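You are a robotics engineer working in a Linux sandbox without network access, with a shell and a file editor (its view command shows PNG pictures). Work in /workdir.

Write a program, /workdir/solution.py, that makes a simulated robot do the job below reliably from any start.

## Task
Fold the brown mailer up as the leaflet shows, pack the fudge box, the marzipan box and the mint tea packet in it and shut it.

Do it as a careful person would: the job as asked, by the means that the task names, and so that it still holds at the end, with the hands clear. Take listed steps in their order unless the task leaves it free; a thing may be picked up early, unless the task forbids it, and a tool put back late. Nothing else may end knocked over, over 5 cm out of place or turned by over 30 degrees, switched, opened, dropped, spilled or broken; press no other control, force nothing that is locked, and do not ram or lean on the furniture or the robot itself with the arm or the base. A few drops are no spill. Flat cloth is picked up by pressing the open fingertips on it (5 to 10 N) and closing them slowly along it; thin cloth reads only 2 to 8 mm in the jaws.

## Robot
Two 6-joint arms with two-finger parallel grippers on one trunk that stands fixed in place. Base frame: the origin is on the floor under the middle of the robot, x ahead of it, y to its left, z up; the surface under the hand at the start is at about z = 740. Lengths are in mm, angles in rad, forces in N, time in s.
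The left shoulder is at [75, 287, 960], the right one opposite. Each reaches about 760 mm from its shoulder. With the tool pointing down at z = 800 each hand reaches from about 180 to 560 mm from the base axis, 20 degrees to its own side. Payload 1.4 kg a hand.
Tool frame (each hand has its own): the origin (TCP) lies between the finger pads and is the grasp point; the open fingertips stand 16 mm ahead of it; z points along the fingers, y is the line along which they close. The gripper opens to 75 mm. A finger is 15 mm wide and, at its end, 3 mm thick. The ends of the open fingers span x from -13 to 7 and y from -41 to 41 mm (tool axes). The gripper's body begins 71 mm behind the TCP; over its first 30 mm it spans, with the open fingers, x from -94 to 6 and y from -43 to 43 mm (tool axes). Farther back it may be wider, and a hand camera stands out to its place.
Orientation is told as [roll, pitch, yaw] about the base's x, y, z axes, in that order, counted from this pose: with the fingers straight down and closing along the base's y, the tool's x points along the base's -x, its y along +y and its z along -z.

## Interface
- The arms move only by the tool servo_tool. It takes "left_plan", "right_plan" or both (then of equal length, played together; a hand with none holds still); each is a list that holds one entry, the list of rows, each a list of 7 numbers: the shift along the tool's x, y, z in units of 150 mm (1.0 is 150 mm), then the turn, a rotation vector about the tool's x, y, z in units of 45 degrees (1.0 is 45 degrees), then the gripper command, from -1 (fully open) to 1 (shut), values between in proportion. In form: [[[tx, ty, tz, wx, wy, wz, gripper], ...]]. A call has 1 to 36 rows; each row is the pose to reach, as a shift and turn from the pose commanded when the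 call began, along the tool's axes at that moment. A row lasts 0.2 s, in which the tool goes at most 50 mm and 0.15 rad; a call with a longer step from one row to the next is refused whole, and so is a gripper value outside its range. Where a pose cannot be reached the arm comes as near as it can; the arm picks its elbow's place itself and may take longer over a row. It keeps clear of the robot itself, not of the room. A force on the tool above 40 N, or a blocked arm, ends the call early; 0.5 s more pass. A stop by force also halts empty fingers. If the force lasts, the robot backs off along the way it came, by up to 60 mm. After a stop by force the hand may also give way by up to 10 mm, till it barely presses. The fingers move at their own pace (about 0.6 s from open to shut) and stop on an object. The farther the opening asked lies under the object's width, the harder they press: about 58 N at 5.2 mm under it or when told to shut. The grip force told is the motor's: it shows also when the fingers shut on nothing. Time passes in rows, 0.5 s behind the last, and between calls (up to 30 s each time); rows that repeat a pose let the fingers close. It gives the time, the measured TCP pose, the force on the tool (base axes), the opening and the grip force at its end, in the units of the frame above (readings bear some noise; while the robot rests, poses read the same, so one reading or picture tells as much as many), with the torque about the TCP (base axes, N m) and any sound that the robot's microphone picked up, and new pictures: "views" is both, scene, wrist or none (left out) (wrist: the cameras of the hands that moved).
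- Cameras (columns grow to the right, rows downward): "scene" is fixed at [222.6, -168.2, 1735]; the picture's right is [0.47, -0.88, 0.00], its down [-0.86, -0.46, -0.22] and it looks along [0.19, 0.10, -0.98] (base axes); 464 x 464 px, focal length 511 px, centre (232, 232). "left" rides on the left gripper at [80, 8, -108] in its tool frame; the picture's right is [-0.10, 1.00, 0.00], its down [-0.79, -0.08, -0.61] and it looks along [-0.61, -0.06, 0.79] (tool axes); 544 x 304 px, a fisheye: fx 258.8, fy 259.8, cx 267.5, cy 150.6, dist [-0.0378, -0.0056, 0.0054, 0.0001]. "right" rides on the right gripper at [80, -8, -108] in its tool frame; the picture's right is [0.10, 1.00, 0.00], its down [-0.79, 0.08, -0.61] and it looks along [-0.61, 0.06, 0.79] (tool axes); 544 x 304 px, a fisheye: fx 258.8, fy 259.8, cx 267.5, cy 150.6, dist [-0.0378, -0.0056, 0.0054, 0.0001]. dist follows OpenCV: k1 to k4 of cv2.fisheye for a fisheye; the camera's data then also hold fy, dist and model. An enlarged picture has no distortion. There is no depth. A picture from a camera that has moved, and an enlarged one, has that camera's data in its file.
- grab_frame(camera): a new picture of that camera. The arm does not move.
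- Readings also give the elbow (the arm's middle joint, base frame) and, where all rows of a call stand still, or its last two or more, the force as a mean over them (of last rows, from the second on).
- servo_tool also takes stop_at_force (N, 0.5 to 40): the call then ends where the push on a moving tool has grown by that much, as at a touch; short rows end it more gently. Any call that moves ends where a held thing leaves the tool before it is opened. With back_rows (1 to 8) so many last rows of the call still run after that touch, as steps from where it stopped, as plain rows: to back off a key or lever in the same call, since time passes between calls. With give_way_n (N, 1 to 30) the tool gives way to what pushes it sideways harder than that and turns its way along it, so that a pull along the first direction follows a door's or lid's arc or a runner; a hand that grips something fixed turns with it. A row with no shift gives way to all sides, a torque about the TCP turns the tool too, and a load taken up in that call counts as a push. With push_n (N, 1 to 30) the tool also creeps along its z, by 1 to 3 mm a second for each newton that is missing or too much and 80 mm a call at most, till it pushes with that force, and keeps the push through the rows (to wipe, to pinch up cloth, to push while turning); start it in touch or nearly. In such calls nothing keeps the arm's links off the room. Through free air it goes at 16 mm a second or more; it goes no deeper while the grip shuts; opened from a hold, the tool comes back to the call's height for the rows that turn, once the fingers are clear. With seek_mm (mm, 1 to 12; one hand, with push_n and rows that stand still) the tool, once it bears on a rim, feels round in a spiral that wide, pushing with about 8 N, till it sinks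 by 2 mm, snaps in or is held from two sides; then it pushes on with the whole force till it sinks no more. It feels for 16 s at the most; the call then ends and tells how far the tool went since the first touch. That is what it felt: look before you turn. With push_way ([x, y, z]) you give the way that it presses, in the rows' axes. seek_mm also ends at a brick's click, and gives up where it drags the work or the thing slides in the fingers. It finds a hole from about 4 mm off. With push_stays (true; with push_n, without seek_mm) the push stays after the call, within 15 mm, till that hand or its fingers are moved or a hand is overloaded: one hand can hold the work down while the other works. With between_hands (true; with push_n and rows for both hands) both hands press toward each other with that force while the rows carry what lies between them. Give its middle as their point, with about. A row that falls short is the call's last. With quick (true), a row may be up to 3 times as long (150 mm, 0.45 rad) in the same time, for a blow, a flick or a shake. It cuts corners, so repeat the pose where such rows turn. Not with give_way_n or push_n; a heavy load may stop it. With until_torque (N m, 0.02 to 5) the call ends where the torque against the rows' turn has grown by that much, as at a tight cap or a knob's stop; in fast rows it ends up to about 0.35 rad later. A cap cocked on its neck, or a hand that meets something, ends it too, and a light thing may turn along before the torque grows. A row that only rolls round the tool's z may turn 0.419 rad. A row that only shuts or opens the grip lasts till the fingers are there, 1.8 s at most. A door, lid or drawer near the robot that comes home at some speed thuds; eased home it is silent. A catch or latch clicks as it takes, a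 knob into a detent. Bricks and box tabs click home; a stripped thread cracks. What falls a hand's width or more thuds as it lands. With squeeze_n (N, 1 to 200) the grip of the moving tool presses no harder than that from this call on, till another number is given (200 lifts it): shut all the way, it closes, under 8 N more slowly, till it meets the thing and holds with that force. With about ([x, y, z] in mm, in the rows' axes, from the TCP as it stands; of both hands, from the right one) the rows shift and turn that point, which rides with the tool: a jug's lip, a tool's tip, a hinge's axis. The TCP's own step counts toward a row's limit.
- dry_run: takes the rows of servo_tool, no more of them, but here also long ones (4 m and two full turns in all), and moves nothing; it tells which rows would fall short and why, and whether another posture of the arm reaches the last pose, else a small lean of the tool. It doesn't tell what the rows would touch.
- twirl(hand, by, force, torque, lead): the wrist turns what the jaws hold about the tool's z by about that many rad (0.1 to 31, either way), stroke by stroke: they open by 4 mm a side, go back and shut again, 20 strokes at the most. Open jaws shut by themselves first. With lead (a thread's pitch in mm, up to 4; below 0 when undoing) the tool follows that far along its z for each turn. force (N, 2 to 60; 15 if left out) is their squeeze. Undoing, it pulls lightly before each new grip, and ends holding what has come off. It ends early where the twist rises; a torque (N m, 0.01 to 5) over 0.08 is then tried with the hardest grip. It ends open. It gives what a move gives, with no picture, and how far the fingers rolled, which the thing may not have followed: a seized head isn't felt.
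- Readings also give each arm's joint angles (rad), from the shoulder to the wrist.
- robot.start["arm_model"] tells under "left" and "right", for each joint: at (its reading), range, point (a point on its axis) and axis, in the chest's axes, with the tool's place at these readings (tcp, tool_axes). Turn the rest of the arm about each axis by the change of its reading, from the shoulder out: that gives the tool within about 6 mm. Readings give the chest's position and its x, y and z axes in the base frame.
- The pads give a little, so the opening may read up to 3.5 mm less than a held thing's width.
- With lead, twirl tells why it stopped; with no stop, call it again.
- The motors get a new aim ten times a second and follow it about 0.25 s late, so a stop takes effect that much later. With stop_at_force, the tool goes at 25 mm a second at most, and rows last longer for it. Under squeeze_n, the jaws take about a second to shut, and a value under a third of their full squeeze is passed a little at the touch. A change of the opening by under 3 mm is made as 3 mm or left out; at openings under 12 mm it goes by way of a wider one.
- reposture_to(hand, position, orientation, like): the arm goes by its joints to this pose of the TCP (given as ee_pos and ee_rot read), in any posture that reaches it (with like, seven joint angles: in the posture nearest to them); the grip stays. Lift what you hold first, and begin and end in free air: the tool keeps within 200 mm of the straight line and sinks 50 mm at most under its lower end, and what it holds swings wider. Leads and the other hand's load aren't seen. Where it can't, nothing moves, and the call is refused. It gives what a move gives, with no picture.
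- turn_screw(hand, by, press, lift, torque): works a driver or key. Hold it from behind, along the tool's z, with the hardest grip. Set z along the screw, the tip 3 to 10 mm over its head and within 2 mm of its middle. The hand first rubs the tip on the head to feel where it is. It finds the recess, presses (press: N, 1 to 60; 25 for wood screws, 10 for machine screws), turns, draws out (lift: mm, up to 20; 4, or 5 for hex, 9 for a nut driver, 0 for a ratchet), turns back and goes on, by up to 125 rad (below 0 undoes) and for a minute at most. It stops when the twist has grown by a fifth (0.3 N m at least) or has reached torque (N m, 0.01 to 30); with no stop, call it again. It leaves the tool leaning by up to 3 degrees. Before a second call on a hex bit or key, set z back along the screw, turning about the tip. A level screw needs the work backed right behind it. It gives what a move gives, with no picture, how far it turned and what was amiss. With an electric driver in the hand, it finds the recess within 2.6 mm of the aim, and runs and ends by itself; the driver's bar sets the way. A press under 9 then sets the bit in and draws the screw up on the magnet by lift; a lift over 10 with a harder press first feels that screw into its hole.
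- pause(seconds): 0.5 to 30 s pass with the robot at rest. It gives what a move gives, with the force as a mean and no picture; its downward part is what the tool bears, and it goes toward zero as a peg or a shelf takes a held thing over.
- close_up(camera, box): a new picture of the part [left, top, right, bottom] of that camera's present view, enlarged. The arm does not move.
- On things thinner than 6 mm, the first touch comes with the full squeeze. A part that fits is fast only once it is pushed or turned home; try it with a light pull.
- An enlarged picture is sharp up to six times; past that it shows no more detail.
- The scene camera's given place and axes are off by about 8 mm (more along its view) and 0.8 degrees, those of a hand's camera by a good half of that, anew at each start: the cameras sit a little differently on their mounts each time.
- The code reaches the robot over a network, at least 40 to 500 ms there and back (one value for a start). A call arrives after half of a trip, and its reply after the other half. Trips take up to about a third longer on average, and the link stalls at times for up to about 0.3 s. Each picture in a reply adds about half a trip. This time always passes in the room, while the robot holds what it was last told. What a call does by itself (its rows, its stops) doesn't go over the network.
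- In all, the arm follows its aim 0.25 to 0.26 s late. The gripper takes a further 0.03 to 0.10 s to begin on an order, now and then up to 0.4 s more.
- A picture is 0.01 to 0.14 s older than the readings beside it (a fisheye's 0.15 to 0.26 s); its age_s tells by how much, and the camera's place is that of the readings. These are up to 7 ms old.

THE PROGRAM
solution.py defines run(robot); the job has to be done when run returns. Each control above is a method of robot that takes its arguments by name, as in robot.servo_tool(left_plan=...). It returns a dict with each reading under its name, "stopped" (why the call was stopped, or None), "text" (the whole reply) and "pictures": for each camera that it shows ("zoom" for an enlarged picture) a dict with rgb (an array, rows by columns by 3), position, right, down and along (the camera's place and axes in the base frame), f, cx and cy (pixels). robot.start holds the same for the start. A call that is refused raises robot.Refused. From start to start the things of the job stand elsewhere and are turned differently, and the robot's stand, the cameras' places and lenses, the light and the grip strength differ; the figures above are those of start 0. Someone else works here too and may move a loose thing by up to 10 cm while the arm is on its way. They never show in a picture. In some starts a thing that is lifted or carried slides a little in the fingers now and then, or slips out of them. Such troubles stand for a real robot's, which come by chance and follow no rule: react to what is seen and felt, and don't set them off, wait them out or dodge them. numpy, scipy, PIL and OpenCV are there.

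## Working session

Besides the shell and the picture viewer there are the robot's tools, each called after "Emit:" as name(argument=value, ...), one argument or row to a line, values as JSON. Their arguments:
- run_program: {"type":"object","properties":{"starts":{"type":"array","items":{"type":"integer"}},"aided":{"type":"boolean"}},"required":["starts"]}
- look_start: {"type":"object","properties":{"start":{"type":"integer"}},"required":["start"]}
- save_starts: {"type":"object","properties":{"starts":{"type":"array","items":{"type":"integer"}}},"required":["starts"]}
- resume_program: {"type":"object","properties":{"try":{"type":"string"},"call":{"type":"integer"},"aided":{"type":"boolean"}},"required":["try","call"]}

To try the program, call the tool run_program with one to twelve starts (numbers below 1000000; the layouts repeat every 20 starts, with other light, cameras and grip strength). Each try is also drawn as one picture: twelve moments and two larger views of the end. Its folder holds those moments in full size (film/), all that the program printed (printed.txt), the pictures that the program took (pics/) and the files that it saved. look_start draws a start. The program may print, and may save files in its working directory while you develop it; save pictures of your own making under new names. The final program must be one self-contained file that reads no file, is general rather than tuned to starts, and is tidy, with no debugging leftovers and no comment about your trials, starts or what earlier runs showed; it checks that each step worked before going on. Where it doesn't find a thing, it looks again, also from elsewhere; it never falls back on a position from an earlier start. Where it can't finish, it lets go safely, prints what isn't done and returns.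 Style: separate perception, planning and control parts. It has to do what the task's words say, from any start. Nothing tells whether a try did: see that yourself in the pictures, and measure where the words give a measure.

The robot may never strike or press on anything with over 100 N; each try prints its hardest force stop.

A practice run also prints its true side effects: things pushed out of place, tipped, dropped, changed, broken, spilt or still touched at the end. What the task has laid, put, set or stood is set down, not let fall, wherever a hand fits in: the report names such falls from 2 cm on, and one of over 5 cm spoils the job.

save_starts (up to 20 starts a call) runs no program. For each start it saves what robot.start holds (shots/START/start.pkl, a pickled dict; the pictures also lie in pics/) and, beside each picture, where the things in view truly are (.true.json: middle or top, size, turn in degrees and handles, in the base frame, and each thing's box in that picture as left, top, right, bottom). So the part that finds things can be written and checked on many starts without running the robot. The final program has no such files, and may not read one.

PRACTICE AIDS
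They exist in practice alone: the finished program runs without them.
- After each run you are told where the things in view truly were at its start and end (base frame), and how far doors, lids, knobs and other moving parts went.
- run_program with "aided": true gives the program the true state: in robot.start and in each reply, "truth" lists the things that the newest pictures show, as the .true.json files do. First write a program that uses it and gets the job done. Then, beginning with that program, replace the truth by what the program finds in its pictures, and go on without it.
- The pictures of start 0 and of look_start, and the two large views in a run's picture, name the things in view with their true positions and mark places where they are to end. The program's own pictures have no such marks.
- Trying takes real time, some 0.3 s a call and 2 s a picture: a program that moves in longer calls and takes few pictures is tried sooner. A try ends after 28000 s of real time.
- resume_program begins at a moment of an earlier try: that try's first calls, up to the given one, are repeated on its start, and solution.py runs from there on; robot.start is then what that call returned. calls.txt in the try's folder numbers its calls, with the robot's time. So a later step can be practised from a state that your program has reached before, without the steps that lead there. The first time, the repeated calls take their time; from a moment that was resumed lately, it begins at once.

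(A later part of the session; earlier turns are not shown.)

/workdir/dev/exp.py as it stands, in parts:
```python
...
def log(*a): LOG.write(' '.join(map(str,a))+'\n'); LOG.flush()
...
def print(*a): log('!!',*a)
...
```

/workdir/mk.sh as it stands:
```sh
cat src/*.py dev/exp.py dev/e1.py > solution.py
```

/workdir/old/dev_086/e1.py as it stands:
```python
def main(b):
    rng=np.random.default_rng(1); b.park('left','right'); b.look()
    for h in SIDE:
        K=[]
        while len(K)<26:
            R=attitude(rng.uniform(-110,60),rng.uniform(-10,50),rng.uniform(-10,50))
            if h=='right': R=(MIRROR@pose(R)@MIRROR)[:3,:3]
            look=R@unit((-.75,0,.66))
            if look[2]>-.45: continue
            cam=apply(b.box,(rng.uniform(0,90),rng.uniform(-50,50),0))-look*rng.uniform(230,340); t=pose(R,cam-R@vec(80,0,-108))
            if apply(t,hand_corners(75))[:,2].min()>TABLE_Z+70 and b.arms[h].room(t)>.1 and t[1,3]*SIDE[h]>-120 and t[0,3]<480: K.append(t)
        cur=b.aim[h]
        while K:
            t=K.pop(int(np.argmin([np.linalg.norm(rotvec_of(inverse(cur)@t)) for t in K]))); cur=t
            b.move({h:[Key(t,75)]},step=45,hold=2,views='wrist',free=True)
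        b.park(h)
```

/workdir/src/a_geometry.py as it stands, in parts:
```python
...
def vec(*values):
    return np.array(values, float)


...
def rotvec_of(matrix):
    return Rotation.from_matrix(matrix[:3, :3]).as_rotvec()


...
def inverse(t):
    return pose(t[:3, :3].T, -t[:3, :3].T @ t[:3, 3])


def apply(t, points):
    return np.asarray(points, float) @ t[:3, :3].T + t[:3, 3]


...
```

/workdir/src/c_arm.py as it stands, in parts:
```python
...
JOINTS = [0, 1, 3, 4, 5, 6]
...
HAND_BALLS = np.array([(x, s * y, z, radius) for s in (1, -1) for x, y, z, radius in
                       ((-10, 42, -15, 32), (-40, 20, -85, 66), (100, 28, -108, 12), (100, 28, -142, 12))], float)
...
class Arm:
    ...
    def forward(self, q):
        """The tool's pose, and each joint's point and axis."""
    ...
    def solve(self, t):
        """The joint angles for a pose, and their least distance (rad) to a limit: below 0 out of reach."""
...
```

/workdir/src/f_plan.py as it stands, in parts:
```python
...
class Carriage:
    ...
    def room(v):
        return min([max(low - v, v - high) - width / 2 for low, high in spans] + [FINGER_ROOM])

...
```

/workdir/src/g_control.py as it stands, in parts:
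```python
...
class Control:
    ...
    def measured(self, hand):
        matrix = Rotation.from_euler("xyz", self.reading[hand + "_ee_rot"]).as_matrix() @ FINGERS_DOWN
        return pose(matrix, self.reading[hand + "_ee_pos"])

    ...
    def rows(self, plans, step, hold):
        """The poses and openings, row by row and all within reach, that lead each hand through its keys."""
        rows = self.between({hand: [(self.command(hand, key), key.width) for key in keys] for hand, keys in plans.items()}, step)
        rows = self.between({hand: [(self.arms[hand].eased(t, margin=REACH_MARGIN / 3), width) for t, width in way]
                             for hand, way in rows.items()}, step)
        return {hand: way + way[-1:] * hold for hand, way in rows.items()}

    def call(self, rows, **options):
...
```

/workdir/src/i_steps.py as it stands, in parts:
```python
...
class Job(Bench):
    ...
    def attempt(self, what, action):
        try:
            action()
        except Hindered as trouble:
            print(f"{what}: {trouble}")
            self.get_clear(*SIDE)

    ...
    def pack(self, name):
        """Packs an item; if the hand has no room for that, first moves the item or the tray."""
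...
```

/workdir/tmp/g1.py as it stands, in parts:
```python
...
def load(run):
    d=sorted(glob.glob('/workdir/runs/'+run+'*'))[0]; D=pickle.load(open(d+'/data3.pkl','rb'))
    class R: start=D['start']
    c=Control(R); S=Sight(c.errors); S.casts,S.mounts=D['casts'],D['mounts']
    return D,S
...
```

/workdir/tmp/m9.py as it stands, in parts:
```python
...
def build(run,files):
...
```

```bash
cd /workdir; cat src/a_geometry.py src/b_mailer.py src/c_arm.py; cat dev/exp.py dev/e1.py
```

```text
"""Fold the brown mailer, pack three things in it and shut it.

Lengths are in mm, forces in N and angles in degrees unless a name says otherwise.
A pose is a 4 x 4 matrix.
"""
import re

import cv2
import numpy as np
from scipy import ndimage
from scipy.spatial.transform import Rotation

# ---------------------------------------------------------------- geometry

X, Y, UP = np.eye(3)
TABLE_Z = 740.0
FINGERS_DOWN = np.diag([-1.0, 1.0, -1.0])
SIDE = {"left": 1, "right": -1}
OTHER = {"left": "right", "right": "left"}


def vec(*values):
    return np.array(values, float)


def unit(v):
    return np.asarray(v, float) / np.linalg.norm(v)


def sin(deg):
    return np.sin(np.radians(deg))


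def cos(deg):
    return np.cos(np.radians(deg))


def wrap(deg, period=360.0):
    return (deg + period / 2) % period - period / 2


def rotation(rotvec):
    return cv2.Rodrigues(np.asarray(rotvec, float))[0]


def rotvec_of(matrix):
    return Rotation.from_matrix(matrix[:3, :3]).as_rotvec()


def pose(matrix=np.eye(3), position=(0, 0, 0)):
    out = np.eye(4)
    out[:3, :3] = matrix
    out[:3, 3] = position
    return out


def shift(*offset):
    return pose(position=np.ravel(offset))


def turn(axis, deg, through=(0, 0, 0)):
    """The motion that turns about a line."""
    matrix = rotation(unit(axis) * np.radians(deg))
    return pose(matrix, through - matrix @ through)


def inverse(t):
    return pose(t[:3, :3].T, -t[:3, :3].T @ t[:3, 3])


def apply(t, points):
    return np.asarray(points, float) @ t[:3, :3].T + t[:3, 3]


def blend(a, b, part):
    matrix = a[:3, :3] @ rotation(part * rotvec_of(a[:3, :3].T @ b[:3, :3]))
    return pose(matrix, a[:3, 3] + part * (b[:3, 3] - a[:3, 3]))


def distance(a, b):
    return np.linalg.norm(a[:3, 3] - b[:3, 3])


def on_table(x, y, yaw):
    return shift(x, y, TABLE_Z) @ turn(UP, yaw)


def yaw_of(t):
    return np.degrees(np.arctan2(t[1, 0] - t[0, 1], t[0, 0] + t[1, 1]))


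def tool_pose(point, along, closing, tool_point=(0, 0, 16)):
    """The tool pose that puts tool_point at point, with the fingers pointing along a direction."""
    z = unit(along)
    y = unit(closing - z * np.dot(closing, z))
    matrix = np.column_stack([np.cross(y, z), y, z])
    return pose(matrix, point - matrix @ tool_point)


# ---------------------------------------------------------------- the mailer's build
# Mailer axes: u towards the lid, v to the left, z up from the table. Panels are given as they lie flat.

CARD = 3.0
BASE_U, BASE_V = 59.0, 93.2
EAR_V, WING_V = 89.8, 82.4
WALL_TOP_V, INNER_V, SIDE_EDGE_V = 156.2, 163.1, 223.0
FRONT_EDGE_U, LID_U, FLAP_U, FLAP_EDGE_U = -121.0, 122.0, 235.0, 290.5


class Panel:
    """A flat piece of the blank, hinged to its parent along a crease. The base tips about its back edge."""

    def __init__(self, parent, crease, outward, outline):
        self.parent = parent
        self.crease = vec(*crease, CARD / 2)
        self.outward = vec(*outward, 0)
        self.axis = np.cross(self.outward, UP)
        self.outline = np.array(outline, float)
        if cv2.contourArea(self.outline.astype(np.float32), True) < 0:
            self.outline = self.outline[::-1]


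def both_halves(half):
    return half + [(u, -v) for u, v in reversed(half)]


def build_panels():
    notch = [(FRONT_EDGE_U + 10.5 * sin(a), 10.5 * cos(a)) for a in (0, 36, 72)]
    panels = {
        "base": Panel(None, (BASE_U, 0), (-1, 0), both_halves([(-BASE_U, BASE_V), (BASE_U, BASE_V)])),
        "front": Panel("base", (-BASE_U, 0), (-1, 0), both_halves([(-BASE_U, EAR_V), (FRONT_EDGE_U, EAR_V)] + notch)),
        "back": Panel("base", (BASE_U, 0), (1, 0), both_halves([(BASE_U, EAR_V), (LID_U, EAR_V)])),
        "lid": Panel("back", (LID_U, 0), (1, 0), both_halves([(LID_U, WING_V), (FLAP_U, WING_V)])),
        "flap": Panel("lid", (FLAP_U, 0), (1, 0), both_halves([(FLAP_U, 76.5), (268, 76), (277, 74.5), (284, 70),
                                                               (288.5, 63), (FLAP_EDGE_U, 55)])),
    }
    ear = [(61.5, EAR_V), (61.5, 140), (65.5, 143.8), (102.5, 143.8), (117, 120), (119.5, EAR_V)]
    wing = [(124.5, WING_V), (126.5, 91), (131.5, 100), (140, 111), (151, 121), (174, 134.8), (210.5, 134.8),
            (228.5, WING_V)]
    outer = [(-59.7, BASE_V), (-59.7, WALL_TOP_V), (59.7, WALL_TOP_V), (59.7, BASE_V)]
    top = [(-56, WALL_TOP_V), (-56, INNER_V), (56, INNER_V), (56, WALL_TOP_V)]
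    edge = [(20, SIDE_EDGE_V), (22, SIDE_EDGE_V + 2.3), (40, SIDE_EDGE_V + 2.3), (42, SIDE_EDGE_V), (52.5, SIDE_EDGE_V),
            (55.7, INNER_V)]
    inner = [(-u, v) for u, v in reversed(edge)] + edge
    for side, s in SIDE.items():
        for name, parent, crease_u, crease_v, outline in (
                ("front ear", "front", -90, EAR_V, [(-u, v) for u, v in ear]),
                ("back ear", "back", 90, EAR_V, ear),
                ("wing", "lid", 180, WING_V, wing),
                ("outer", "base", 0, BASE_V, outer),
                ("top", f"{side} outer", 0, WALL_TOP_V, top),
                ("inner", f"{side} top", 0, INNER_V, inner)):
            panels[f"{side} {name}"] = Panel(parent, (crease_u, s * crease_v), (0, s), [(u, s * v) for u, v in outline])
    return panels


PANELS = build_panels()
NAMES = list(PANELS)
ITEMS = {"fudge box": vec(82, 42, 18), "marzipan box": vec(78, 36, 18), "mint tea packet": vec(74, 44, 18)}


def folded(name, angles):
    """The motion that takes a panel from flat to its place at these crease angles, in the mailer's axes."""
    t = np.eye(4)
    while name:
        panel = PANELS[name]
        t = turn(panel.axis, angles.get(name, 0.0), panel.crease) @ t
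        name = panel.parent
    return t


# ---------------------------------------------------------------- the robot's build

JOINTS = [0, 1, 3, 4, 5, 6]
STIFFNESS = vec(320, 320, 320, 15, 15, 10)
TRUNK_FRONT, TRUNK_TOP, SHOULDER_RADIUS = 146.0, 868.0, 44.0
REACH_MARGIN = 0.015
TIP = vec(0, 0, 16)
HAND_BALLS = np.array([(x, s * y, z, radius) for s in (1, -1) for x, y, z, radius in
                       ((-10, 42, -15, 32), (-40, 20, -85, 66), (100, 28, -108, 12), (100, 28, -142, 12))], float)
HAND_BLOCKS = np.array([((-30, -45, -17), (6, 45, 16)), ((-55, -52, -38), (6, 52, -17)), ((-100, -56, -200), (20, 56, -38)),
                        ((0, -28, -142), (100, 28, -108))], float)


class Arm:
    """Kinematics of one arm."""

    def __init__(self, start, hand):
        model = start["arm_model"][hand]
        chest = vec(*start["chest position"])
        self.at = np.array(model["at"], float)[JOINTS]
        self.range = np.array(model["range"], float)[JOINTS]
        self.points = np.array(model["point"], float)[JOINTS] + chest
        self.axes = np.array([unit(model["axis"][j]) for j in JOINTS])
        self.tool = pose(Rotation.from_matrix(np.array(model["tool_axes"], float).T).as_matrix(), model["tcp"] + chest)
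        self.home = vec(0, 0, 1, 1, 1, 0) * np.pi / 2
        self.home_tool, points, axes = self.forward(self.home)
        self.signs = np.sign([axes[0, 2], axes[4, 0], axes[5, 2]])
        self.shoulder = points[0]
        wrist = vec(points[5, 0], points[5, 1], points[4, 2])
        self.wrist_in_tool = apply(inverse(self.home_tool), wrist)
        links = np.diff(np.vstack([points[:4], wrist]), axis=0)
        self.links = links[:, 0] + 1j * links[:, 2]

    def forward(self, q):
        """The tool's pose, and each joint's point and axis."""
        t, points, axes = np.eye(4), [], []
        for point, axis, angle in zip(self.points, self.axes, q - self.at):
            points.append(apply(t, point))
            axes.append(t[:3, :3] @ axis)
            t = t @ turn(axis, np.degrees(angle), point)
        return t @ self.tool, np.array(points), np.array(axes)

    def solve(self, t):
        """The joint angles for a pose, and their least distance (rad) to a limit: below 0 out of reach."""
        wrist = apply(t, self.wrist_in_tool) - self.shoulder
        azimuth = np.arctan2(wrist[1], wrist[0])
        m = rotation(-azimuth * UP) @ t[:3, :3] @ self.home_tool[:3, :3].T
        pitch = np.arctan2(m[0, 2], m[2, 2])
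        swing, roll = -np.arcsin(np.clip(m[1, 2], -1, 1)), np.arctan2(m[1, 0], m[1, 1])
        base, upper, fore, last = self.links
        goal = np.hypot(wrist[0], wrist[1]) + 1j * wrist[2] - base - last * np.exp(-1j * pitch)
        bend = (abs(goal) ** 2 - abs(upper) ** 2 - abs(fore) ** 2) / (2 * abs(upper * fore))
        elbow = np.arccos(np.clip(bend, -1, 1)) + np.angle(fore / upper)
        lift = np.angle((upper + fore * np.exp(-1j * elbow)) / goal)
        q = self.home + vec(self.signs[0] * azimuth, lift, elbow, pitch - lift - elbow,
                            self.signs[1] * swing, self.signs[2] * roll)
        return q, min((q - self.range[:, 0]).min(), (self.range[:, 1] - q).min(), 0.55 * (0.992 - bend))

    def room(self, t):
        """How far (rad) a pose stays from the joints' limits and from the trunk; below 0 it is out of reach."""
        q, margin = self.solve(t)
        joints = self.forward(q)[1]
        points = np.vstack([apply(t, HAND_BALLS[:, :3]), joints[3:5]])
        radii = np.r_[HAND_BALLS[:, 3], 59, 49]
        beyond = points[:, ::2] - (TRUNK_FRONT, TRUNK_TOP)
        gaps = np.hypot(*np.maximum(beyond, 0).T) + np.minimum(beyond.max(1), 0) - radii
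        to_shoulder = np.linalg.norm(points - joints[1], axis=1) - radii - SHOULDER_RADIUS
        return min(margin, gaps.min() / 200, to_shoulder.min() / 200)

    def eased(self, t, command=lambda t: t, margin=REACH_MARGIN):
        """The command for a pose, which is leant about the fingertips as little as the reach demands."""
        if self.room(command(t)) > margin:
            return command(t)
        tip = apply(t, TIP)
        for deg in range(3, 40, 3):
            best = max((command(turn(vec(cos(way), sin(way), 0), deg, tip) @ t) for way in range(0, 360, 45)), key=self.room)
            if self.room(best) > margin:
                return best
        return command(t)

    def loaded(self, t, force, at, moment):
        """The pose to command so that the soft joints, held at t, exert a force and a moment (N m)."""
        q, _ = self.solve(t)
        here, points, axes = self.forward(q)
        torque = np.cross(axes, at - points) @ force / 1000 + axes @ moment
        return self.forward(q + torque / STIFFNESS)[0] @ inverse(here) @ t


def hand_gap(t, points):
    """How near the hand, at a pose of its tool, comes to some points."""
    local = apply(inverse(t), points)[:, None]
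    return np.linalg.norm(local - np.clip(local, HAND_BLOCKS[:, 0], HAND_BLOCKS[:, 1]), axis=2).min(initial=100)

import pickle,glob,traceback,time,copy
np.set_printoptions(precision=1,suppress=True,linewidth=200)
LOG=open('log.txt','w')
def log(*a): LOG.write(' '.join(map(str,a))+'\n'); LOG.flush()
def tname(n): return n.replace('brown mailer ','').replace('outer wall','outer').replace('inner wall','inner').replace('wall top','top').replace('lid wing','wing').replace('tuck flap','flap').replace(' wall','')
def abbr(n): return n.replace('left ','L').replace('right ','R').replace('front ear','fe').replace('back ear','be').replace('outer','out').replace('inner','in')
class Spy:
    """Wraps the robot: logs every call with the truth."""
    def __init__(s,robot): s.r=robot; s.start=robot.start; s.Refused=robot.Refused; s.job=None; s.ang={}; s.tbox=None; s.tilt=0; s.items={}; s.shown={}; s.n=0; s.truth(robot.start)
    def truth(s,r):
        o=[]
        for t in r.get('truth',[]):
            if t['name']=='brown mailer':
                s.tbox=on_table(*t['centre'][:2],t['yaw']+90); s.tilt=t['tilt']; m='M%s%.0f'%(vec(*t['centre'][:2]),t['yaw']+90)+(' t%d'%t['tilt'] if t['tilt'] else '')
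                if m!=s.shown.get('M'): o.append(m); s.shown['M']=m
            elif 'now' in t and 'mailer' in t['name']:
                n=tname(t['name']); s.ang[n]=t['now']
                if abs(t['now']-s.shown.get(n,0))>1.5: o.append('%s=%.0f'%(abbr(n),t['now'])); s.shown[n]=t['now']
            elif t['name'] in ITEMS: s.items[t['name']]=t
        return ' '.join(sorted(o))
    def __getattr__(s,name):
        def f(**k):
            if WATCH and name=='servo_tool' and s.job.stage in WATCH: k['views']='wrist'
            r=getattr(s.r,name)(**k); s.n+=1; j=s.job
            if name=='grab_frame': log('  grab',s.truth(r)); j.control.reading={**j.control.reading,'pictures':{**j.control.reading.get('pictures',{}),**r['pictures']}}; return r
            t='#%.1f '%r['clock']
            if name!='grab_frame':
                j.control.reading=r; Q=j.frame[:3,:3].T
                for h in SIDE:
                    if h+'_plan' in k: t+='%s%s F%s w%.0f%s '%(h[0].upper(),apply(inverse(j.frame)@j.control.tool(h),TIP).round(),(Q@j.control.force(h)).round(),r[h+'_width'],'/%.0f'%r[h+'_finger_force'] if r[h+'_finger_force']>3 and r[h+'_width']>3 else '')
            ex={k[:26]:str(v)[:70] for k,v in r.items() if k=='heard' or 'out of' in k}
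            log(t,(r['stopped'] or '').replace('the force on the tool passed its ','').replace('stopped in ','')[:60],s.truth(r),ex or ''); return r
        return f
JOINT=False; WATCH=(); FIX=False; FIRST=0; LAST=99
class Dev(Job):
    MEMORY=('packed','home','locked')
    def __init__(s,robot):
        s.spy=Spy(robot); s.spy.job=s; Job.__init__(s,s.spy); s.stage=-1; s.states=[]; s.data=[]; s.sg=0
    def move(s,plans,**k):
        for h,keys in plans.items():
            c=s.control; A=c.arms[h]
            m=min([A.room(A.loaded(c.errors[h].read_pose(q.t),q.force,q.at,q.moment)) for q in keys if np.linalg.norm(q.force)>1]+[1])
            if m<REACH_MARGIN: log('EASED',h[0],'%.2f'%m,traceback.extract_stack()[-4].name,traceback.extract_stack()[-4].lineno)
        try: return Job.move(s,plans,**k)
        finally:
            for h in plans if JOINT else ():
                c=s.control; A=c.arms[h]; key=plans[h][-1]; q=lambda t: A.solve(t)[0]; rd=c.errors[h].read_pose(key.t); cm=c.command(h,key)
                log('   want',apply(inverse(s.frame)@key.t,TIP).round(),'room %.2f'%A.room(cm),'lean %.0f/%.0f'%tuple(np.degrees(np.arcsin(t[0,2])) for t in (c.tool(h),key.t)))
    def dump(s):
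        r=s.control.reading; S=s.sight; b=S.belief
        s.states.append(dict(clock=r['clock'],pos={h:vec(*r[h+'_ee_pos']) for h in SIDE},stage=s.stage,aim=dict(s.control.aim),opening=dict(s.control.opening),frame=s.frame,resting=set(s.resting),
            belief=(b.errors,b.box,b.angles,b.covariance),ground=S.ground and S.ground.free,items=dict(S.items),casts=S.casts,mounts=S.mounts,ang=dict(s.spy.ang),extra={k:copy.deepcopy(getattr(s,k)) for k in getattr(s,'MEMORY',())}))
        pickle.dump(s.states,open('state3.pkl','wb'))
    def restore(s):
        r=s.spy.start; c=[]
        for f in sorted(glob.glob('/workdir/runs/*/state3.pkl'))[::-1][:150]:
            for st in pickle.load(open(f,'rb')): c.append((abs(st['clock']-r['clock'])*.3+sum(abs(vec(*r[h+'_ee_pos'])-st['pos'][h]).sum() for h in SIDE),-len(c),st,f))
        d,_,st,f=min(c,key=lambda x:(round(x[0],1),-x[1])); log('resume',round(d,1),f[14:28],'stage',st['stage'])
        s.control.aim=dict(st['aim']); s.control.opening=dict(st['opening']); s.frame=st['frame']; s.resting=st['resting']; S=s.sight
        S.adopt(Belief(*st['belief'])); S.items=st['items']; S.casts=st['casts']; S.mounts=st['mounts']; s.spy.ang={**st['ang'],**s.spy.ang}; s.spy.shown=dict(s.spy.ang)
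        S.ground=Ground.__new__(Ground); S.ground.free=st['ground'] if st.get('ground') is not None else np.ones((120,220),bool)
        for k,v in st['extra'].items(): setattr(s,k,v)
        return st['stage']
    def shots(s,hands):
        out=Job.shots(s,hands)
        for sh in out: s.keep(sh)
        return out
    def keep(s,sh):
        p={k:v for k,v in s.control.picture(sh.hand).items() if k!='rgb'} if sh.hand in s.control.reading.get('pictures',{}) else None
        if p: sh.raw=(sh.hand,p,cv2.imencode('.png',sh.view.rgb)[1],sh.read)
    def compare(s):
        b=s.sight.belief; T=s.spy
        if T.tbox is None: return ''
        A={**T.ang,'base':T.tilt}; o=''
        if T.tilt<3: o='d%s%.1f'%((b.box[:2,3]-T.tbox[:2,3]).round(),yaw_of(b.box)-yaw_of(T.tbox))
        return o+' '+' '.join('%s:%.0f/%.0f'%(abbr(n),b.angles[n],A[n]) for n in A if abs(b.angles[n]-A[n])>3.5 and n not in s.locked)
    def record(s,kind,shots,priors):
        s.data.append(dict(kind=kind,stage=s.stage,clock=s.control.reading['clock'],shots=[getattr(sh,'raw',None) for sh in shots],priors=[(p.errors,p.box,p.angles,p.covariance) for p in priors],ang={**s.spy.ang,'base':s.spy.tilt},tbox=s.spy.tbox,items=dict(s.spy.items)))
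    def survey(s,outcomes=({},),measure=(),*a,**k):
        n=[]; S=s.sight; ranked=Sight.ranked
        def spy(shots,priors): n[:]=[shots,priors]; return ranked(S,shots,priors)
        S.ranked=spy
        try: Job.survey(s,outcomes,measure,*a,**k)
        finally:
            if n: s.record('survey',*n)
        b=S.belief; log('SURVEY n%d sh%.2f'%(len(n[0]),b.share),' '.join('%s=%.0f~%.1f'%(abbr(m),b.angles[m],b.doubt(m)) for m in measure),s.compare())
        if FIX and s.spy.tbox is not None:
            A={**s.spy.ang,'base':s.spy.tilt if s.spy.tilt>3 else 0}; bad={m:A[m] for m in A if abs(A[m]-b.angles[m])>7}
            if bad: log('FIXED',[abbr(m) for m in bad]); S.adopt(n[1][0].assuming(A,1,slide=10).searched(n[0]).fitted(n[0])); s.follow_belief()
        s.dump()
    def glance(s,h,*a,**k):
        S=s.sight; n=[]; hands=h; pre=inverse(s.frame)@s.control.tool(h)
        def spy(shots,prior): n and log('  reglance after sh%.2f'%n[2].share); n[:]=[shots,[prior],Sight.refine(S,shots,prior)]; return n[2]
        S.refine=spy
        try: Job.glance(s,hands,*a,**k)
        finally:
            del S.refine; s.record('glance',*n[:2]); post=inverse(s.frame)@s.control.tool(h)
            log('  glance sh%.2f/%d'%(n[2].share,n[2].support),(apply(post,TIP)-apply(pre,TIP)).round(),s.compare())
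    def calibrate(s):
        Job.calibrate(s); log('CAL',[len(s.sight.mounts[h]) for h in SIDE],s.sight.belief.share.round(2),s.compare(),list(s.sight.items),s.sight.belief.errors); s.dump()
    def fetch(s,name,h,c):
        t=s.spy.items.get(name); p=c.route[0]
        if t: log('fetch',name[:4],(p[:2,3]-t['centre'][:2]).round(),'%.0f'%wrap(yaw_of(p)-t['yaw'],180),'at',p[:2,3].round(),'yaw %.0f merit %.2f'%(yaw_of(p),c.merit),'pitch %.0f'%np.degrees(np.arcsin(c.grip[0,2])),'to',c.route[-1][:2,3].round())
        return Job.fetch(s,name,h,c)
    def pinched(s,h):
        r=Job.pinched(s,h); log('  pinched',vec(*r),'felt',vec(*pinched_angles(s.tool(h),s.control.width(h))),'true',s.spy.ang.get('lid'),s.spy.ang.get('flap')); return r
    def is_shut(s):
        r=Job.is_shut(s); log('shut?',r,'%.1f~%.1f sh%.2f'%(s.angles['lid'],s.sight.belief.doubt('lid'),s.sight.belief.share),s.spy.ang.get('lid')); return r
    def is_packed(s,name):
        n=name in s.packed or name in s.sight.items; r=Job.is_packed(s,name); t=s.spy.items.get(name)
        if not n: log('packed?',name[:4],r and vec(*s.packed[name]),t and s.spy.tbox is not None and (apply(inverse(s.spy.tbox),t['centre']).round(),'%.0f'%wrap(t['yaw']-yaw_of(s.spy.tbox),180),t.get('tilt')))
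        return r
def print(*a): log('!!',*a)
def run(robot):
    j=Dev(robot); t0=time.process_time()
    try:
        first=j.restore() if robot.start['clock']>0.5 else 0
        main(j,first)
    except Exception: log('!!',traceback.format_exc()[-300:])
    log('END stage',j.stage,'cpu %d'%(time.process_time()-t0),'calls',j.spy.n,{abbr(k):round(v) for k,v in j.spy.ang.items()})
    pickle.dump(dict(data=j.data,casts=j.sight.casts,mounts=j.sight.mounts,start={k:v for k,v in robot.start.items() if k!='pictures'}),open('data3.pkl','wb'))
def steps(j,first,last=99):
    for i,(name,f) in enumerate(j.steps()):
        if first<=i<=last and not(i==0 and j.sight.belief): j.stage=i; log('== %d'%i,name); f()
FIX=False; WATCH=()
def fine(j,stage,least=3):
    go=j.go_both
    def g(plans,**k):
        h=max(plans,key=lambda h:len(plans[h])); keys=plans[h]
        if j.stage in stage and len(keys)>=least and not k.get('free'):
            for q in keys: go({**plans,h:[q]},**{**k,'hold':k.get('hold',1) if q is keys[-1] else 0}); log('    want',apply(q.t,TIP).round())
            return
        return go(plans,**k)
    j.go_both=g
def main(j,first): steps(j,first)
```

```bash
cd /workdir; cat tmp/m11.py; grep -n -A14 "fetch mint" runs/152_start41/log.txt | cut -c1-220 | head -50; ls runs/152_start41; sed -n 238,250p runs/152_start41/calls.txt | cut -c1-250
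```

```text
exec(open('/workdir/tmp/m9.py').read().split("if __name__=='__main__':\n    S,b,shs")[0])
run='152_start41'; S,b,shs=build(run,['288_right','295_right','298_right'])
sts=pickle.load(open('runs/'+run+'/state3.pkl','rb')); st=[s for s in sts if s['stage']==10][2]; b=Belief(*st['belief']); S.adopt(b)
print(st['items'].keys(),st['frame'][:2,3],yaw_of(st['frame']))
for sh in shs:
    o=find_item('mint tea packet',sh.view,sh.camera(b.errors)); print(o[0],o[1][:2,3],yaw_of(o[1]))
    A=ARMS['right']; print(' read',sh.read[:3,3],A.solve(sh.read),A.room(sh.read),'true',S.errors['right'].true_pose(sh.read)[:3,3])
print(A.range)
p=st['items']['mint tea packet']; h,c=packing_carriage(ARMS,p,st['frame']); print(c.route[0][:3,3],yaw_of(c.route[0]),c.merit)
E=S.errors['right']
for z,back in ((170,0),(60,25),(45,0),(2,0)):
    k=Key(c.route[0]@c.grip,75).off(z=z,back=back); cm=A.eased(k.t,lambda t:A.loaded(E.read_pose(t),k.force,k.at,k.moment)); print(z,A.room(k.t),A.room(cm),cm[:3,3],k.t[:3,3],A.solve(cm)[0],np.degrees(np.linalg.norm(rotvec_of(inverse(cm)@k.t))))
307:fetch mint [1. 7.] -0 at [ 531. -148.] yaw 134 merit 1.00 pitch 18 to [ 367. -160.]
308-#705.5 R[ 177. -212.   87.] F[-12.  -3.  -3.] w75    
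309-#707.3 R[ 130. -214.   48.] F[ 8.  3. -1.] w70    
310-#710.3 R[ 125. -213.   22.] F[-2. -1.  5.] w70  row 6 (right hand): the force on the tool changed by as much  
311-#712.7 R[ 129. -213.   19.] F[-10.  -3.  20.] w69    
312-!! packing the mint tea packet: the fingers do not get down beside it
313-#715.2 R[ 166. -223.   65.] F[ 3.  1. -3.] w75    
314-#720.4 L[-49. 213. 174.] F[1. 1. 0.] w75 R[ -63. -212.  171.] F[ 2.  2. -1.] w75    
315-SURVEY n2 sh0.92  d[1. 4.]0.1 
316:fetch mint [-13.   5.] -1 at [ 534. -148.] yaw 133 merit 1.03 pitch 18 to [ 368. -161.]
317-#726.1 R[ 188. -206.   86.] F[-12.  -2.  -4.] w75    
318-!! packing the mint tea packet: it is not where it was
319-#728.7 R[ 219. -207.  156.] F[-8. -1. -6.] w75    
320-#733.6 L[-54. 213. 174.] F[ 1.  1. -0.] w75 R[-100. -222.  213.] F[4. 2. 1.] w75    
321-SURVEY n2 sh0.94  d[-0.  3.]0.3 
322:fetch mint [ 8. 12.] 0 at [ 555. -141.] yaw 134 merit 0.96 pitch 18 to [ 367. -161.]
323-#739.4 R[ 176. -208.   89.] F[1. 1. 2.] w75    
324-#741.2 R[ 169. -206.   49.] F[-1.  0.  3.] w70    
325-#744.1 R[ 174. -203.    4.] F[-11.  -2.   1.] w70    
326-#748.0 R[ 181. -200.    3.] F[1. 2. 0.] w44/8    
327-#749.5 R[ 205. -194.   26.] F[ 5.  2. -4.] w44/8    
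328-#755.7 R[ -45. -204.   31.] F[ 5.  2. -2.] w44/8    
329-#758.6 R[-18. -49.  73.] F[-5. -6. -0.] w44/7    
330-#762.1 R[-18. -51.  18.] F[-4. -5.  1.] w44/8    
331-#765.0 R[-17. -46.  15.] F[-1. -1.  4.] w44/8   M[388.  42.]1 back=89 front=89 
332-#766.7 R[-16. -45.  13.] F[ 0. -2.  2.] w50    
333-#768.7 R[-48. -27. 112.] F[ 1. -1. -3.] w50    
334-#771.2 L[-54. 213. 173.] F[3. 0. 1.] w75 R[ -61. -210.  172.] F[ 4.  2. -1.] w74    
335-SURVEY n2 sh0.91  d[-2.  5.]0.5 
336-#774.1 L[-33.   6. 124.] F[-3.  3.  0.] w75    
calls.txt
data3.pkl
film
film.png
log.txt
pics
printed.txt
solution.py
state3.pkl
238 692.1 s servo_tool
239 694.6 s servo_tool
240 697.5 s servo_tool
241 700.3 s servo_tool
242 705.5 s servo_tool
243 707.3 s servo_tool
244 710.3 s servo_tool
245 712.7 s servo_tool
246 715.2 s servo_tool
247 720.4 s servo_tool
248 726.1 s servo_tool
249 728.7 s servo_tool
250 733.6 s servo_tool
```

```bash
cd /workdir; cp dev/e_std.py dev/e1.py; cat >> dev/e1.py <<'EOF'
def main(j,first):
    C=j.control; call=C.call
    def c2(rows,**k):
        r=call(rows,**k)
        for h,w in rows.items():
            t=w[-1][0]; m=C.measured(h); A=C.arms[h]
            log('    cmd',t[:3,3].round(),'meas',m[:3,3].round(),'rot %.1f'%np.degrees(np.linalg.norm(rotvec_of(inverse(t)@m))),'q',A.solve(t)[0].round(2).tolist(),'qm',[round(C.reading[h+'_joint angles'][i],2) for i in JOINTS],'n',len(w),'minroom %.3f'%min(A.room(x) for x,_ in w))
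        return r
    C.call=c2
    j.stage=10; j.attempt('p',lambda:j.pack('mint tea packet'))
EOF
sh mk.sh; python3 tmp/m11.py 2>&1 | cut -c1-250
```

```text
dict_keys(['mint tea packet']) [385.88  45.93] 1.6238073703875098
0.9214932139534484 [ 533.05 -147.53] 132.71457064999927
 read [ 570.55 -163.09  849.32] (array([ 0.29,  1.07,  0.71,  1.34,  1.43, -2.03]), np.float64(0.025768584827874363)) 0.025768584827874363 true [ 570.6  -162.87  842.5 ]
0.9322852541816624 [ 555.3  -139.95] 133.95914069081883
 read [ 582.33 -159.71  849.56] (array([ 0.29,  1.1 ,  0.66,  1.32,  1.42, -2.01]), np.float64(0.042685673847859026)) 0.042685673847859026 true [ 582.51 -159.46  841.67]
0.8850591911498699 [ 551.34 -144.  ] 133.82765225565663
 read [ 570.2  -161.15  851.91] (array([ 0.3 ,  1.05,  0.75,  1.31,  1.46, -2.02]), np.float64(0.03736219616867986)) 0.03736219616867986 true [ 570.26 -161.24  844.68]
[[-2.58  3.02]
 [-1.54  2.06]
 [ 0.03  3.05]
 [-1.54  1.54]
 [ 0.03  3.11]
 [-2.06  2.06]]
[ 531.06 -148.41  740.  ] 133.98103269096575 1.0046677201909358
170 -0.35471149386553136 0.030602907926940093 [ 542.45 -162.47  935.96] [ 546.14 -164.03  928.41] [ 0.32  0.9   0.7   1.51  1.45 -2.02] 13.742730033173277
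60 -0.20212587507170765 0.03861493454342678 [ 550.84 -167.2   846.87] [ 551.5  -169.59  842.19] [ 0.31  1.11  0.64  1.47  1.46 -2.02] 10.480515329583039
45 -0.04451834504662511 0.0289597138927129 [ 546.82 -162.07  808.03] [ 546.14 -164.03  803.41] [ 0.3   1.08  0.86  1.27  1.41 -2.03] 8.19894423092487
2 -0.04451834504662511 0.028953422508758653 [ 547.74 -161.79  764.79] [ 546.14 -164.03  760.41] [ 0.3   1.13  0.92  1.15  1.41 -2.03] 8.193918671931744
```

Emit:
resume_program(
  try="152_start41",
  call=239,
  aided=true,
)

```text
start 41: the program ran to its end; ended at 708 s after 4 calls; force stops 0; side effects: none; picture: runs/153_start41/film.png
truly, at the start (base frame, mm): brown mailer middle [379.0, 29.0, 741.0], turned -77.0 degrees; fudge box middle [516.0, 246.0, 749.0], turned -25.0 degrees; brown mailer inside top [382.0, 30.0, 743.0], turned -77.0 degrees; marzipan box middle [363.0, -273.0, 749.0], turned 38.0 degrees; mint tea packet middle [530.0, -155.0, 749.0], turned 134.0 degrees; brown mailer left front ear middle [266.0, 123.0, 741.0], turned to -0.0 degrees (shut 90.0, open 0.0); brown mailer left outer wall middle [351.0, 151.0, 741.0], turned to -0.0 degrees (shut 90.0, open 0.0); brown mailer left wall top middle [343.0, 185.0, 741.0], turned to 0.0 degrees (shut 90.0, open 0.0); brown mailer front wall middle [291.0, 9.0, 741.0], turned to 0.0 degrees (shut 90.0, open 0.0); brown mailer left inner wall middle [336.0, 218.0, 741.0], turned to 0.0 degrees (shut 90.0, open 0.0); brown mailer left back ear middle [440.0, 162.0, 741.0], turned to 0.0 degrees (shut 90.0, open 0.0); brown mailer back wall middle [467.0, 49.0, 741.0], turned to -0.0 degrees (shut 90.0, open 0.0); brown mailer right front ear middle [317.0, -104.0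, 741.0], turned to -0.0 degrees (shut 90.0, open 0.0); brown mailer right outer wall middle [406.0, -93.0, 741.0], turned to -0.0 degrees (shut 90.0, open 0.0); brown mailer left lid wing middle [531.0, 171.0, 741.0], turned to 0.0 degrees (shut 90.0, open 0.0); brown mailer right wall top middle [414.0, -127.0, 741.0], turned to 0.0 degrees (shut 90.0, open 0.0)
truly, at the end (base frame, mm): brown mailer middle [388.0, 41.0, 741.0], turned -89.0 degrees; fudge box middle [387.0, 85.0, 752.0], turned 0.0 degrees; brown mailer inside top [392.0, 41.0, 743.0], turned -89.0 degrees; marzipan box middle [385.0, 37.0, 752.0], turned 2.0 degrees; mint tea packet middle [532.0, -153.0, 749.0], turned 134.0 degrees; brown mailer right lid wing middle [453.0, -63.0, 863.0], turned to -1.4 degrees (shut 90.0, open 0.0); brown mailer left lid wing middle [448.0, 148.0, 863.0], turned to 0.1 degrees (shut 90.0, open 0.0); brown mailer left wall top middle [386.0, 131.0, 805.0], turned to 79.0 degrees (shut 90.0, open 0.0); brown mailer left outer wall middle [386.0, 134.0, 773.0], turned to 89.7 degrees (shut 90.0, open 0.0); brown mailer left inner wall middle [386.0, 127.0, 775.0], turned to 100.3 degrees (shut 90.0, open 0.0); brown mailer right wall top middle [389.0, -49.0, 805.0], turned to 81.3 degrees (shut 90.0, open 0.0); brown mailer right outer wall middle [389.0, -52.0, 773.0], turned to 89.6 degrees (shut 90.0, open 0.0); brown mailer right inner wall middle [389.0, -45.0, 775.0], turned to 98.0 degrees (shut 90.0, open 0.0); long slat middle [411.0, -353.0, 770.0], turned -180.0 degrees; brown mailer lid middle [450.0, 42.0, 862.0], turned to -1.2 degrees (shut 90.0, open 0.0); brown mailer tuck flap middle [453.0, 42.0, 947.0], turned to 0.0 degrees (shut 90.0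, open 0.0)
truly, parts that move: brown mailer left front ear turns from 90 (shut) to 0 (open) degrees: -0 at the start, -15.1 to 143.5 on the way, 89.5 at the end; brown mailer left outer wall turns from 90 (shut) to 0 (open) degrees: -0 at the start, -0 to 90.5 on the way, 89.7 at the end; brown mailer left wall top turns from 90 (shut) to 0 (open) degrees: 0 at the start, 0 to 84.3 on the way, 79 at the end; brown mailer front wall turns from 90 (shut) to 0 (open) degrees: 0 at the start, 0 to 143.5 on the way, 89.1 at the end; brown mailer left inner wall turns from 90 (shut) to 0 (open) degrees: 0 at the start, 0 to 111.2 on the way, 100.3 at the end; brown mailer left back ear turns from 90 (shut) to 0 (open) degrees: 0 at the start, 0 to 151.7 on the way, 89.5 at the end; brown mailer back wall turns from 90 (shut) to 0 (open) degrees: -0 at the start, -0 to 91.5 on the way, 89 at the end; brown mailer right front ear turns from 90 (shut) to 0 (open) degrees: -0 at the start, -15.1 to 142.6 on the way, 89.5 at the end
```

```bash
cd /workdir; cut -c1-250 runs/153_start41/log.txt
```

```text
resume 0.1 152_start41/st stage 10
fetch mint [1. 7.] -0 at [ 531. -148.] yaw 134 merit 1.00 pitch 18 to [ 367. -160.]
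#700.4 R[ 175. -211.   86.] F[-10.  -2.  -3.] w75   M[388.  41.]1 
    cmd [ 551. -168.  847.] meas [ 569. -162.  848.] rot 4.8 q [0.29, 1.09, 0.69, 1.44, 1.41, -2.04] qm [0.29, 1.07, 0.72, 1.33, 1.42, -2.03] n 21 minroom 0.015
#702.1 R[ 130. -217.   47.] F[11.  3. -2.] w70    
    cmd [ 549. -162.  808.] meas [ 527. -168.  804.] rot 4.6 q [0.3, 1.09, 0.84, 1.28, 1.41, -2.02] qm [0.3, 1.07, 0.89, 1.33, 1.4, -2.03] n 3 minroom 0.031
#705.0 R[ 130. -215.   20.] F[ 3.  0. 17.] w70    
    cmd [ 550. -162.  765.] meas [ 528. -167.  777.] rot 3.9 q [0.3, 1.14, 0.91, 1.16, 1.41, -2.02] qm [0.3, 1.09, 0.96, 1.22, 1.4, -2.03] n 6 minroom 0.040
!! p: the fingers do not get down beside it
#707.5 R[ 175. -214.   71.] F[-13.  -3.  -4.] w75    
    cmd [ 544. -176.  845.] meas [ 569. -166.  833.] rot 6.1 q [0.29, 1.09, 0.68, 1.47, 1.45, -2.03] qm [0.29, 1.1, 0.71, 1.33, 1.43, -2.03] n 7 minroom 0.028
END stage 10 cpu 0 calls 4 {'Lfe': 90, 'Lout': 90, 'Ltop': 79, 'front': 89, 'Lin': 100, 'Lbe': 90, 'back': 89, 'Rfe': 90, 'Rout': 90, 'Lwing': 0, 'Rtop': 81, 'Rin': 98, 'Rbe': 90, 'lid': -1, 'flap': 0, 'Rwing': -1}
```

```bash
cd /workdir; cat > tmp/m12.py <<'EOF'
exec(open('/workdir/tmp/m9.py').read().split("if __name__=='__main__':\n    S,b,shs")[0])
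run='152_start41'; S,b,shs=build(run,['288_right'])
A=ARMS['right']
np.set_printoptions(precision=1,suppress=True)
def gaps(q):
    t,p,ax=A.forward(np.array(q)); P=apply(t,HAND_BALLS[:,:3]); a,b=p[2],p[3]
    s=np.clip((P-a)@(b-a)/np.dot(b-a,b-a),0,1); d=np.linalg.norm(P-(a+s[:,None]*(b-a)),axis=1)
    return d,s*np.linalg.norm(b-a),p,P
for q in ([0.29,1.07,0.72,1.33,1.42,-2.03],[0.29,1.1,0.71,1.33,1.43,-2.03],[0.29,1.1,0.66,1.32,1.42,-2.01],[0.3,1.05,0.75,1.31,1.46,-2.02],[0.29,1.09,0.69,1.44,1.41,-2.04]):
    d,s,p,P=gaps(q); print(d,s)
print(p,P)
print(A.home, A.forward(A.home)[1], A.forward(A.home)[0])
EOF
python3 tmp/m12.py
```

```text
[232.4 156.2 205.1 185.2 231.7 155.8 203.8 183.7] [230.  236.3 252.2 252.2 252.2 252.2 252.2 252.2]
[232.3 156.2 204.7 184.7 231.7 155.9 203.4 183.3] [230.  236.3 252.2 252.2 252.2 252.2 252.2 252.2]
[232.5 156.3 205.2 185.3 231.7 155.8 203.9 183.8] [231.3 237.6 252.2 252.2 252.2 252.2 252.2 252.2]
[232.4 156.4 203.2 183.  231.8 156.1 202.3 182. ] [234.1 239.3 252.2 252.2 252.2 252.2 252.2 252.2]
[228.7 153.6 205.6 185.7 231.6 155.7 204.2 184.1] [205.2 219.4 252.2 252.2 252.2 252.2 252.2 252.2]
[[  60.  -299.9  919.3]
 [  79.2 -294.2  960.2]
 [ 303.4 -227.2 1082.3]
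 [ 545.1 -155.2 1090.1]
 [ 577.2 -145.6 1013.3]
 [ 535.3 -152.2  981.6]] [[ 513.7 -190.1  861.4]
 [ 518.  -162.7  935.6]
 [ 609.1 -271.7  933.4]
 [ 613.2 -276.2  966.8]
 [ 575.  -132.7  861.6]
 [ 547.2 -135.4  935.7]
 [ 650.  -233.4  933.5]
 [ 654.1 -237.9  967. ]]
[0.  0.  1.6 1.6 1.6 0. ] [[  60.  -299.9  919.3]
 [  80.  -299.9  960.2]
 [  80.  -299.8 1224.2]
 [ 325.  -299.9 1284.2]
 [ 364.5 -299.9 1210.2]
 [ 325.1 -299.9 1174.9]] [[  -1.     0.    -0.   281. ]
 [   0.     1.    -0.  -300. ]
 [   0.    -0.    -1.  1043.9]
 [   0.     0.     0.     1. ]]
```

```bash
cd /workdir; ls runs/153_start41/film runs/153_start41/pics | head -30; python3 - <<'EOF'
import json,glob
for k in range(20):
    f=glob.glob('/workdir/shots/%d/pics/*scene*.true.json'%k)
    if not f: continue
    T=json.load(open(f[0])); T=T if isinstance(T,list) else T.get('things',T)
    print(k,[(t['name'][:12],[round(c) for c in t.get('centre',t.get('middle',[0]))],[round(c) for c in t.get('size',[])],round(t.get('yaw',0))) for t in T if 'mailer' not in t['name'] and t['name'] not in ('fudge box','marzipan box','mint tea packet')])
EOF
```

```text
runs/153_start41/film:
00_0s.png
01_28s.png
02_61s.png
03_91s.png
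04_127s.png
05_164s.png
06_216s.png
07_278s.png
08_348s.png
09_438s.png
10_577s.png
11_708s.png

runs/153_start41/pics:
286_left.json
286_left.png
286_right.json
286_right.png
287_right.json
287_right.png
0 [('long slat', [361, -403, 770], [278, 8, 45], -180)]
1 []
2 []
3 []
4 []
5 [('waste strain', [361, 481, 765], [60, 60, 19], -90), ('waste bowl', [361, 571, 780], [60, 60, 48], -90), ('thumb screw', [451, 481, 779], [18, 18, 43], -90), ('waste gasket', [451, 571, 765], [60, 60, 5], -90), ('long slat', [461, -353, 770], [278, 8, 45], -180)]
6 []
7 [('long slat', [411, -453, 770], [278, 8, 45], -180)]
8 []
9 []
10 []
11 []
12 []
13 [('long slat', [361, -303, 770], [278, 8, 45], -180)]
14 []
15 []
16 []
17 [('short slat', [411, -423, 770], [212, 8, 45], -180), ('long slat', [411, -383, 770], [278, 8, 45], -180), ('short slat', [411, -343, 770], [212, 8, 45], -180)]
18 [('short slat', [411, -423, 770], [212, 8, 45], -180), ('long slat', [411, -383, 770], [278, 8, 45], -180), ('short slat', [411, -343, 770], [212, 8, 45], -180), ('slat stand', [411, -363, 752], [150, 180, 24], -90)]
19 []
```

View /workdir/runs/153_start41/film.png

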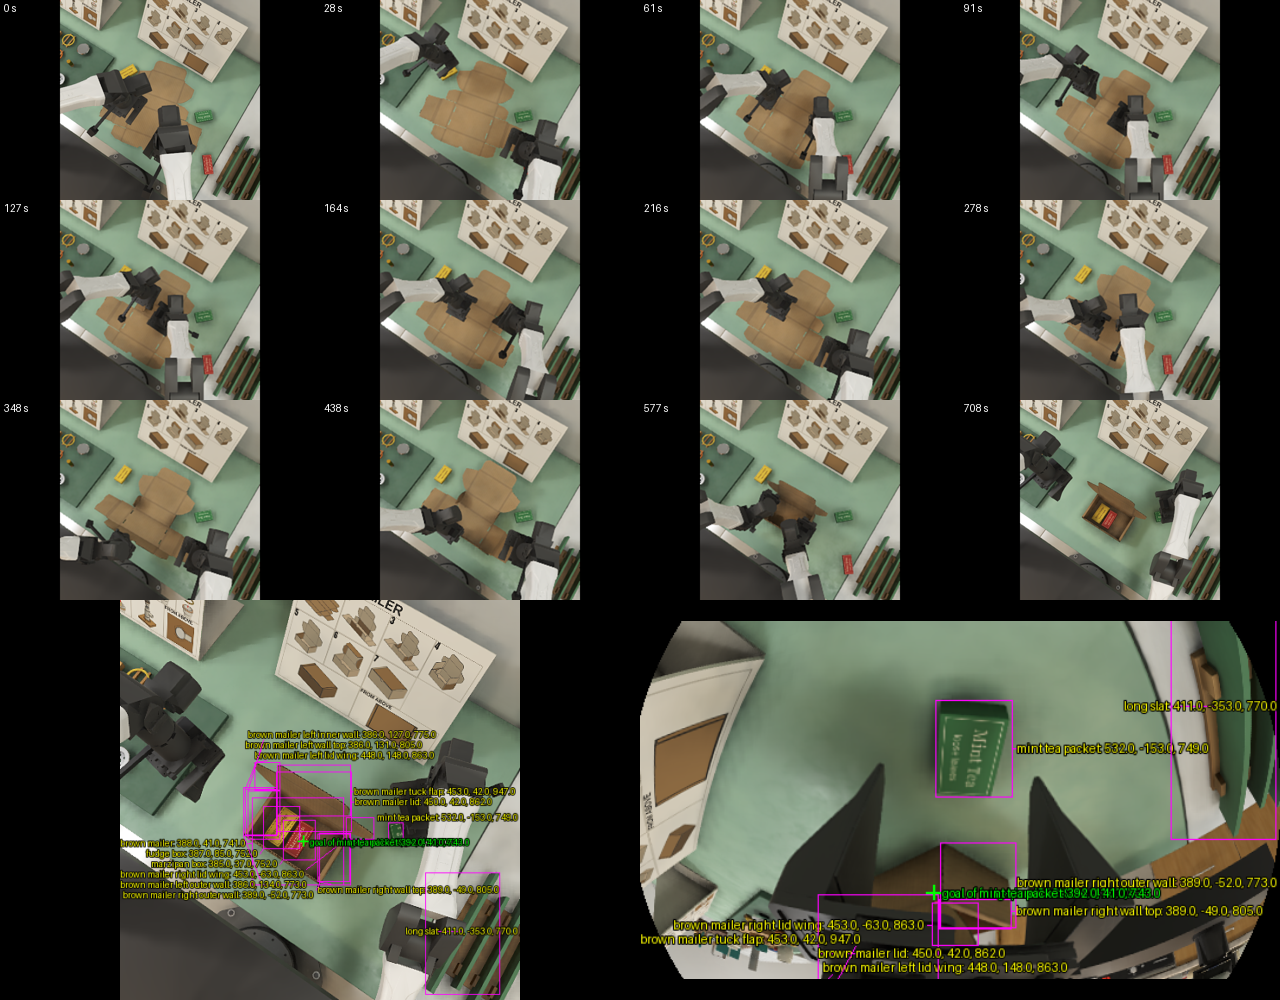

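```bash
cd /workdir; cp dev/e_std.py dev/e1.py; cat >> dev/e1.py <<'EOF'
def main(j,first):
    C=j.control; h='right'; A=C.arms[h]
    def to(q):
        q0=A.solve(C.aim[h])[0]; n=int(max(abs(q-q0).max()/0.08,1))+1
        rows=[(A.forward(q0+(q-q0)*(k+1)/n)[0],75) for k in range(n)]; rows+=rows[-1:]*3
        while rows: C.call({h:rows[:36]},views='none'); rows=rows[36:]
        return [round(C.reading[h+'_joint angles'][i],2) for i in JOINTS]
    for q6 in (-2.03,-1.8,-1.4,0,1.4,1.8,2.03):
        o=[]
        for q5 in (1.0,1.42,1.8):
            to(vec(0.0,0.35,1.2,1.0,q5,q6)); o.append(to(vec(0.0,0.35,1.2,1.5,q5,q6))[3:])
        log('>>',q6,o)
EOF
sh mk.sh
```

```text
(no output)
```

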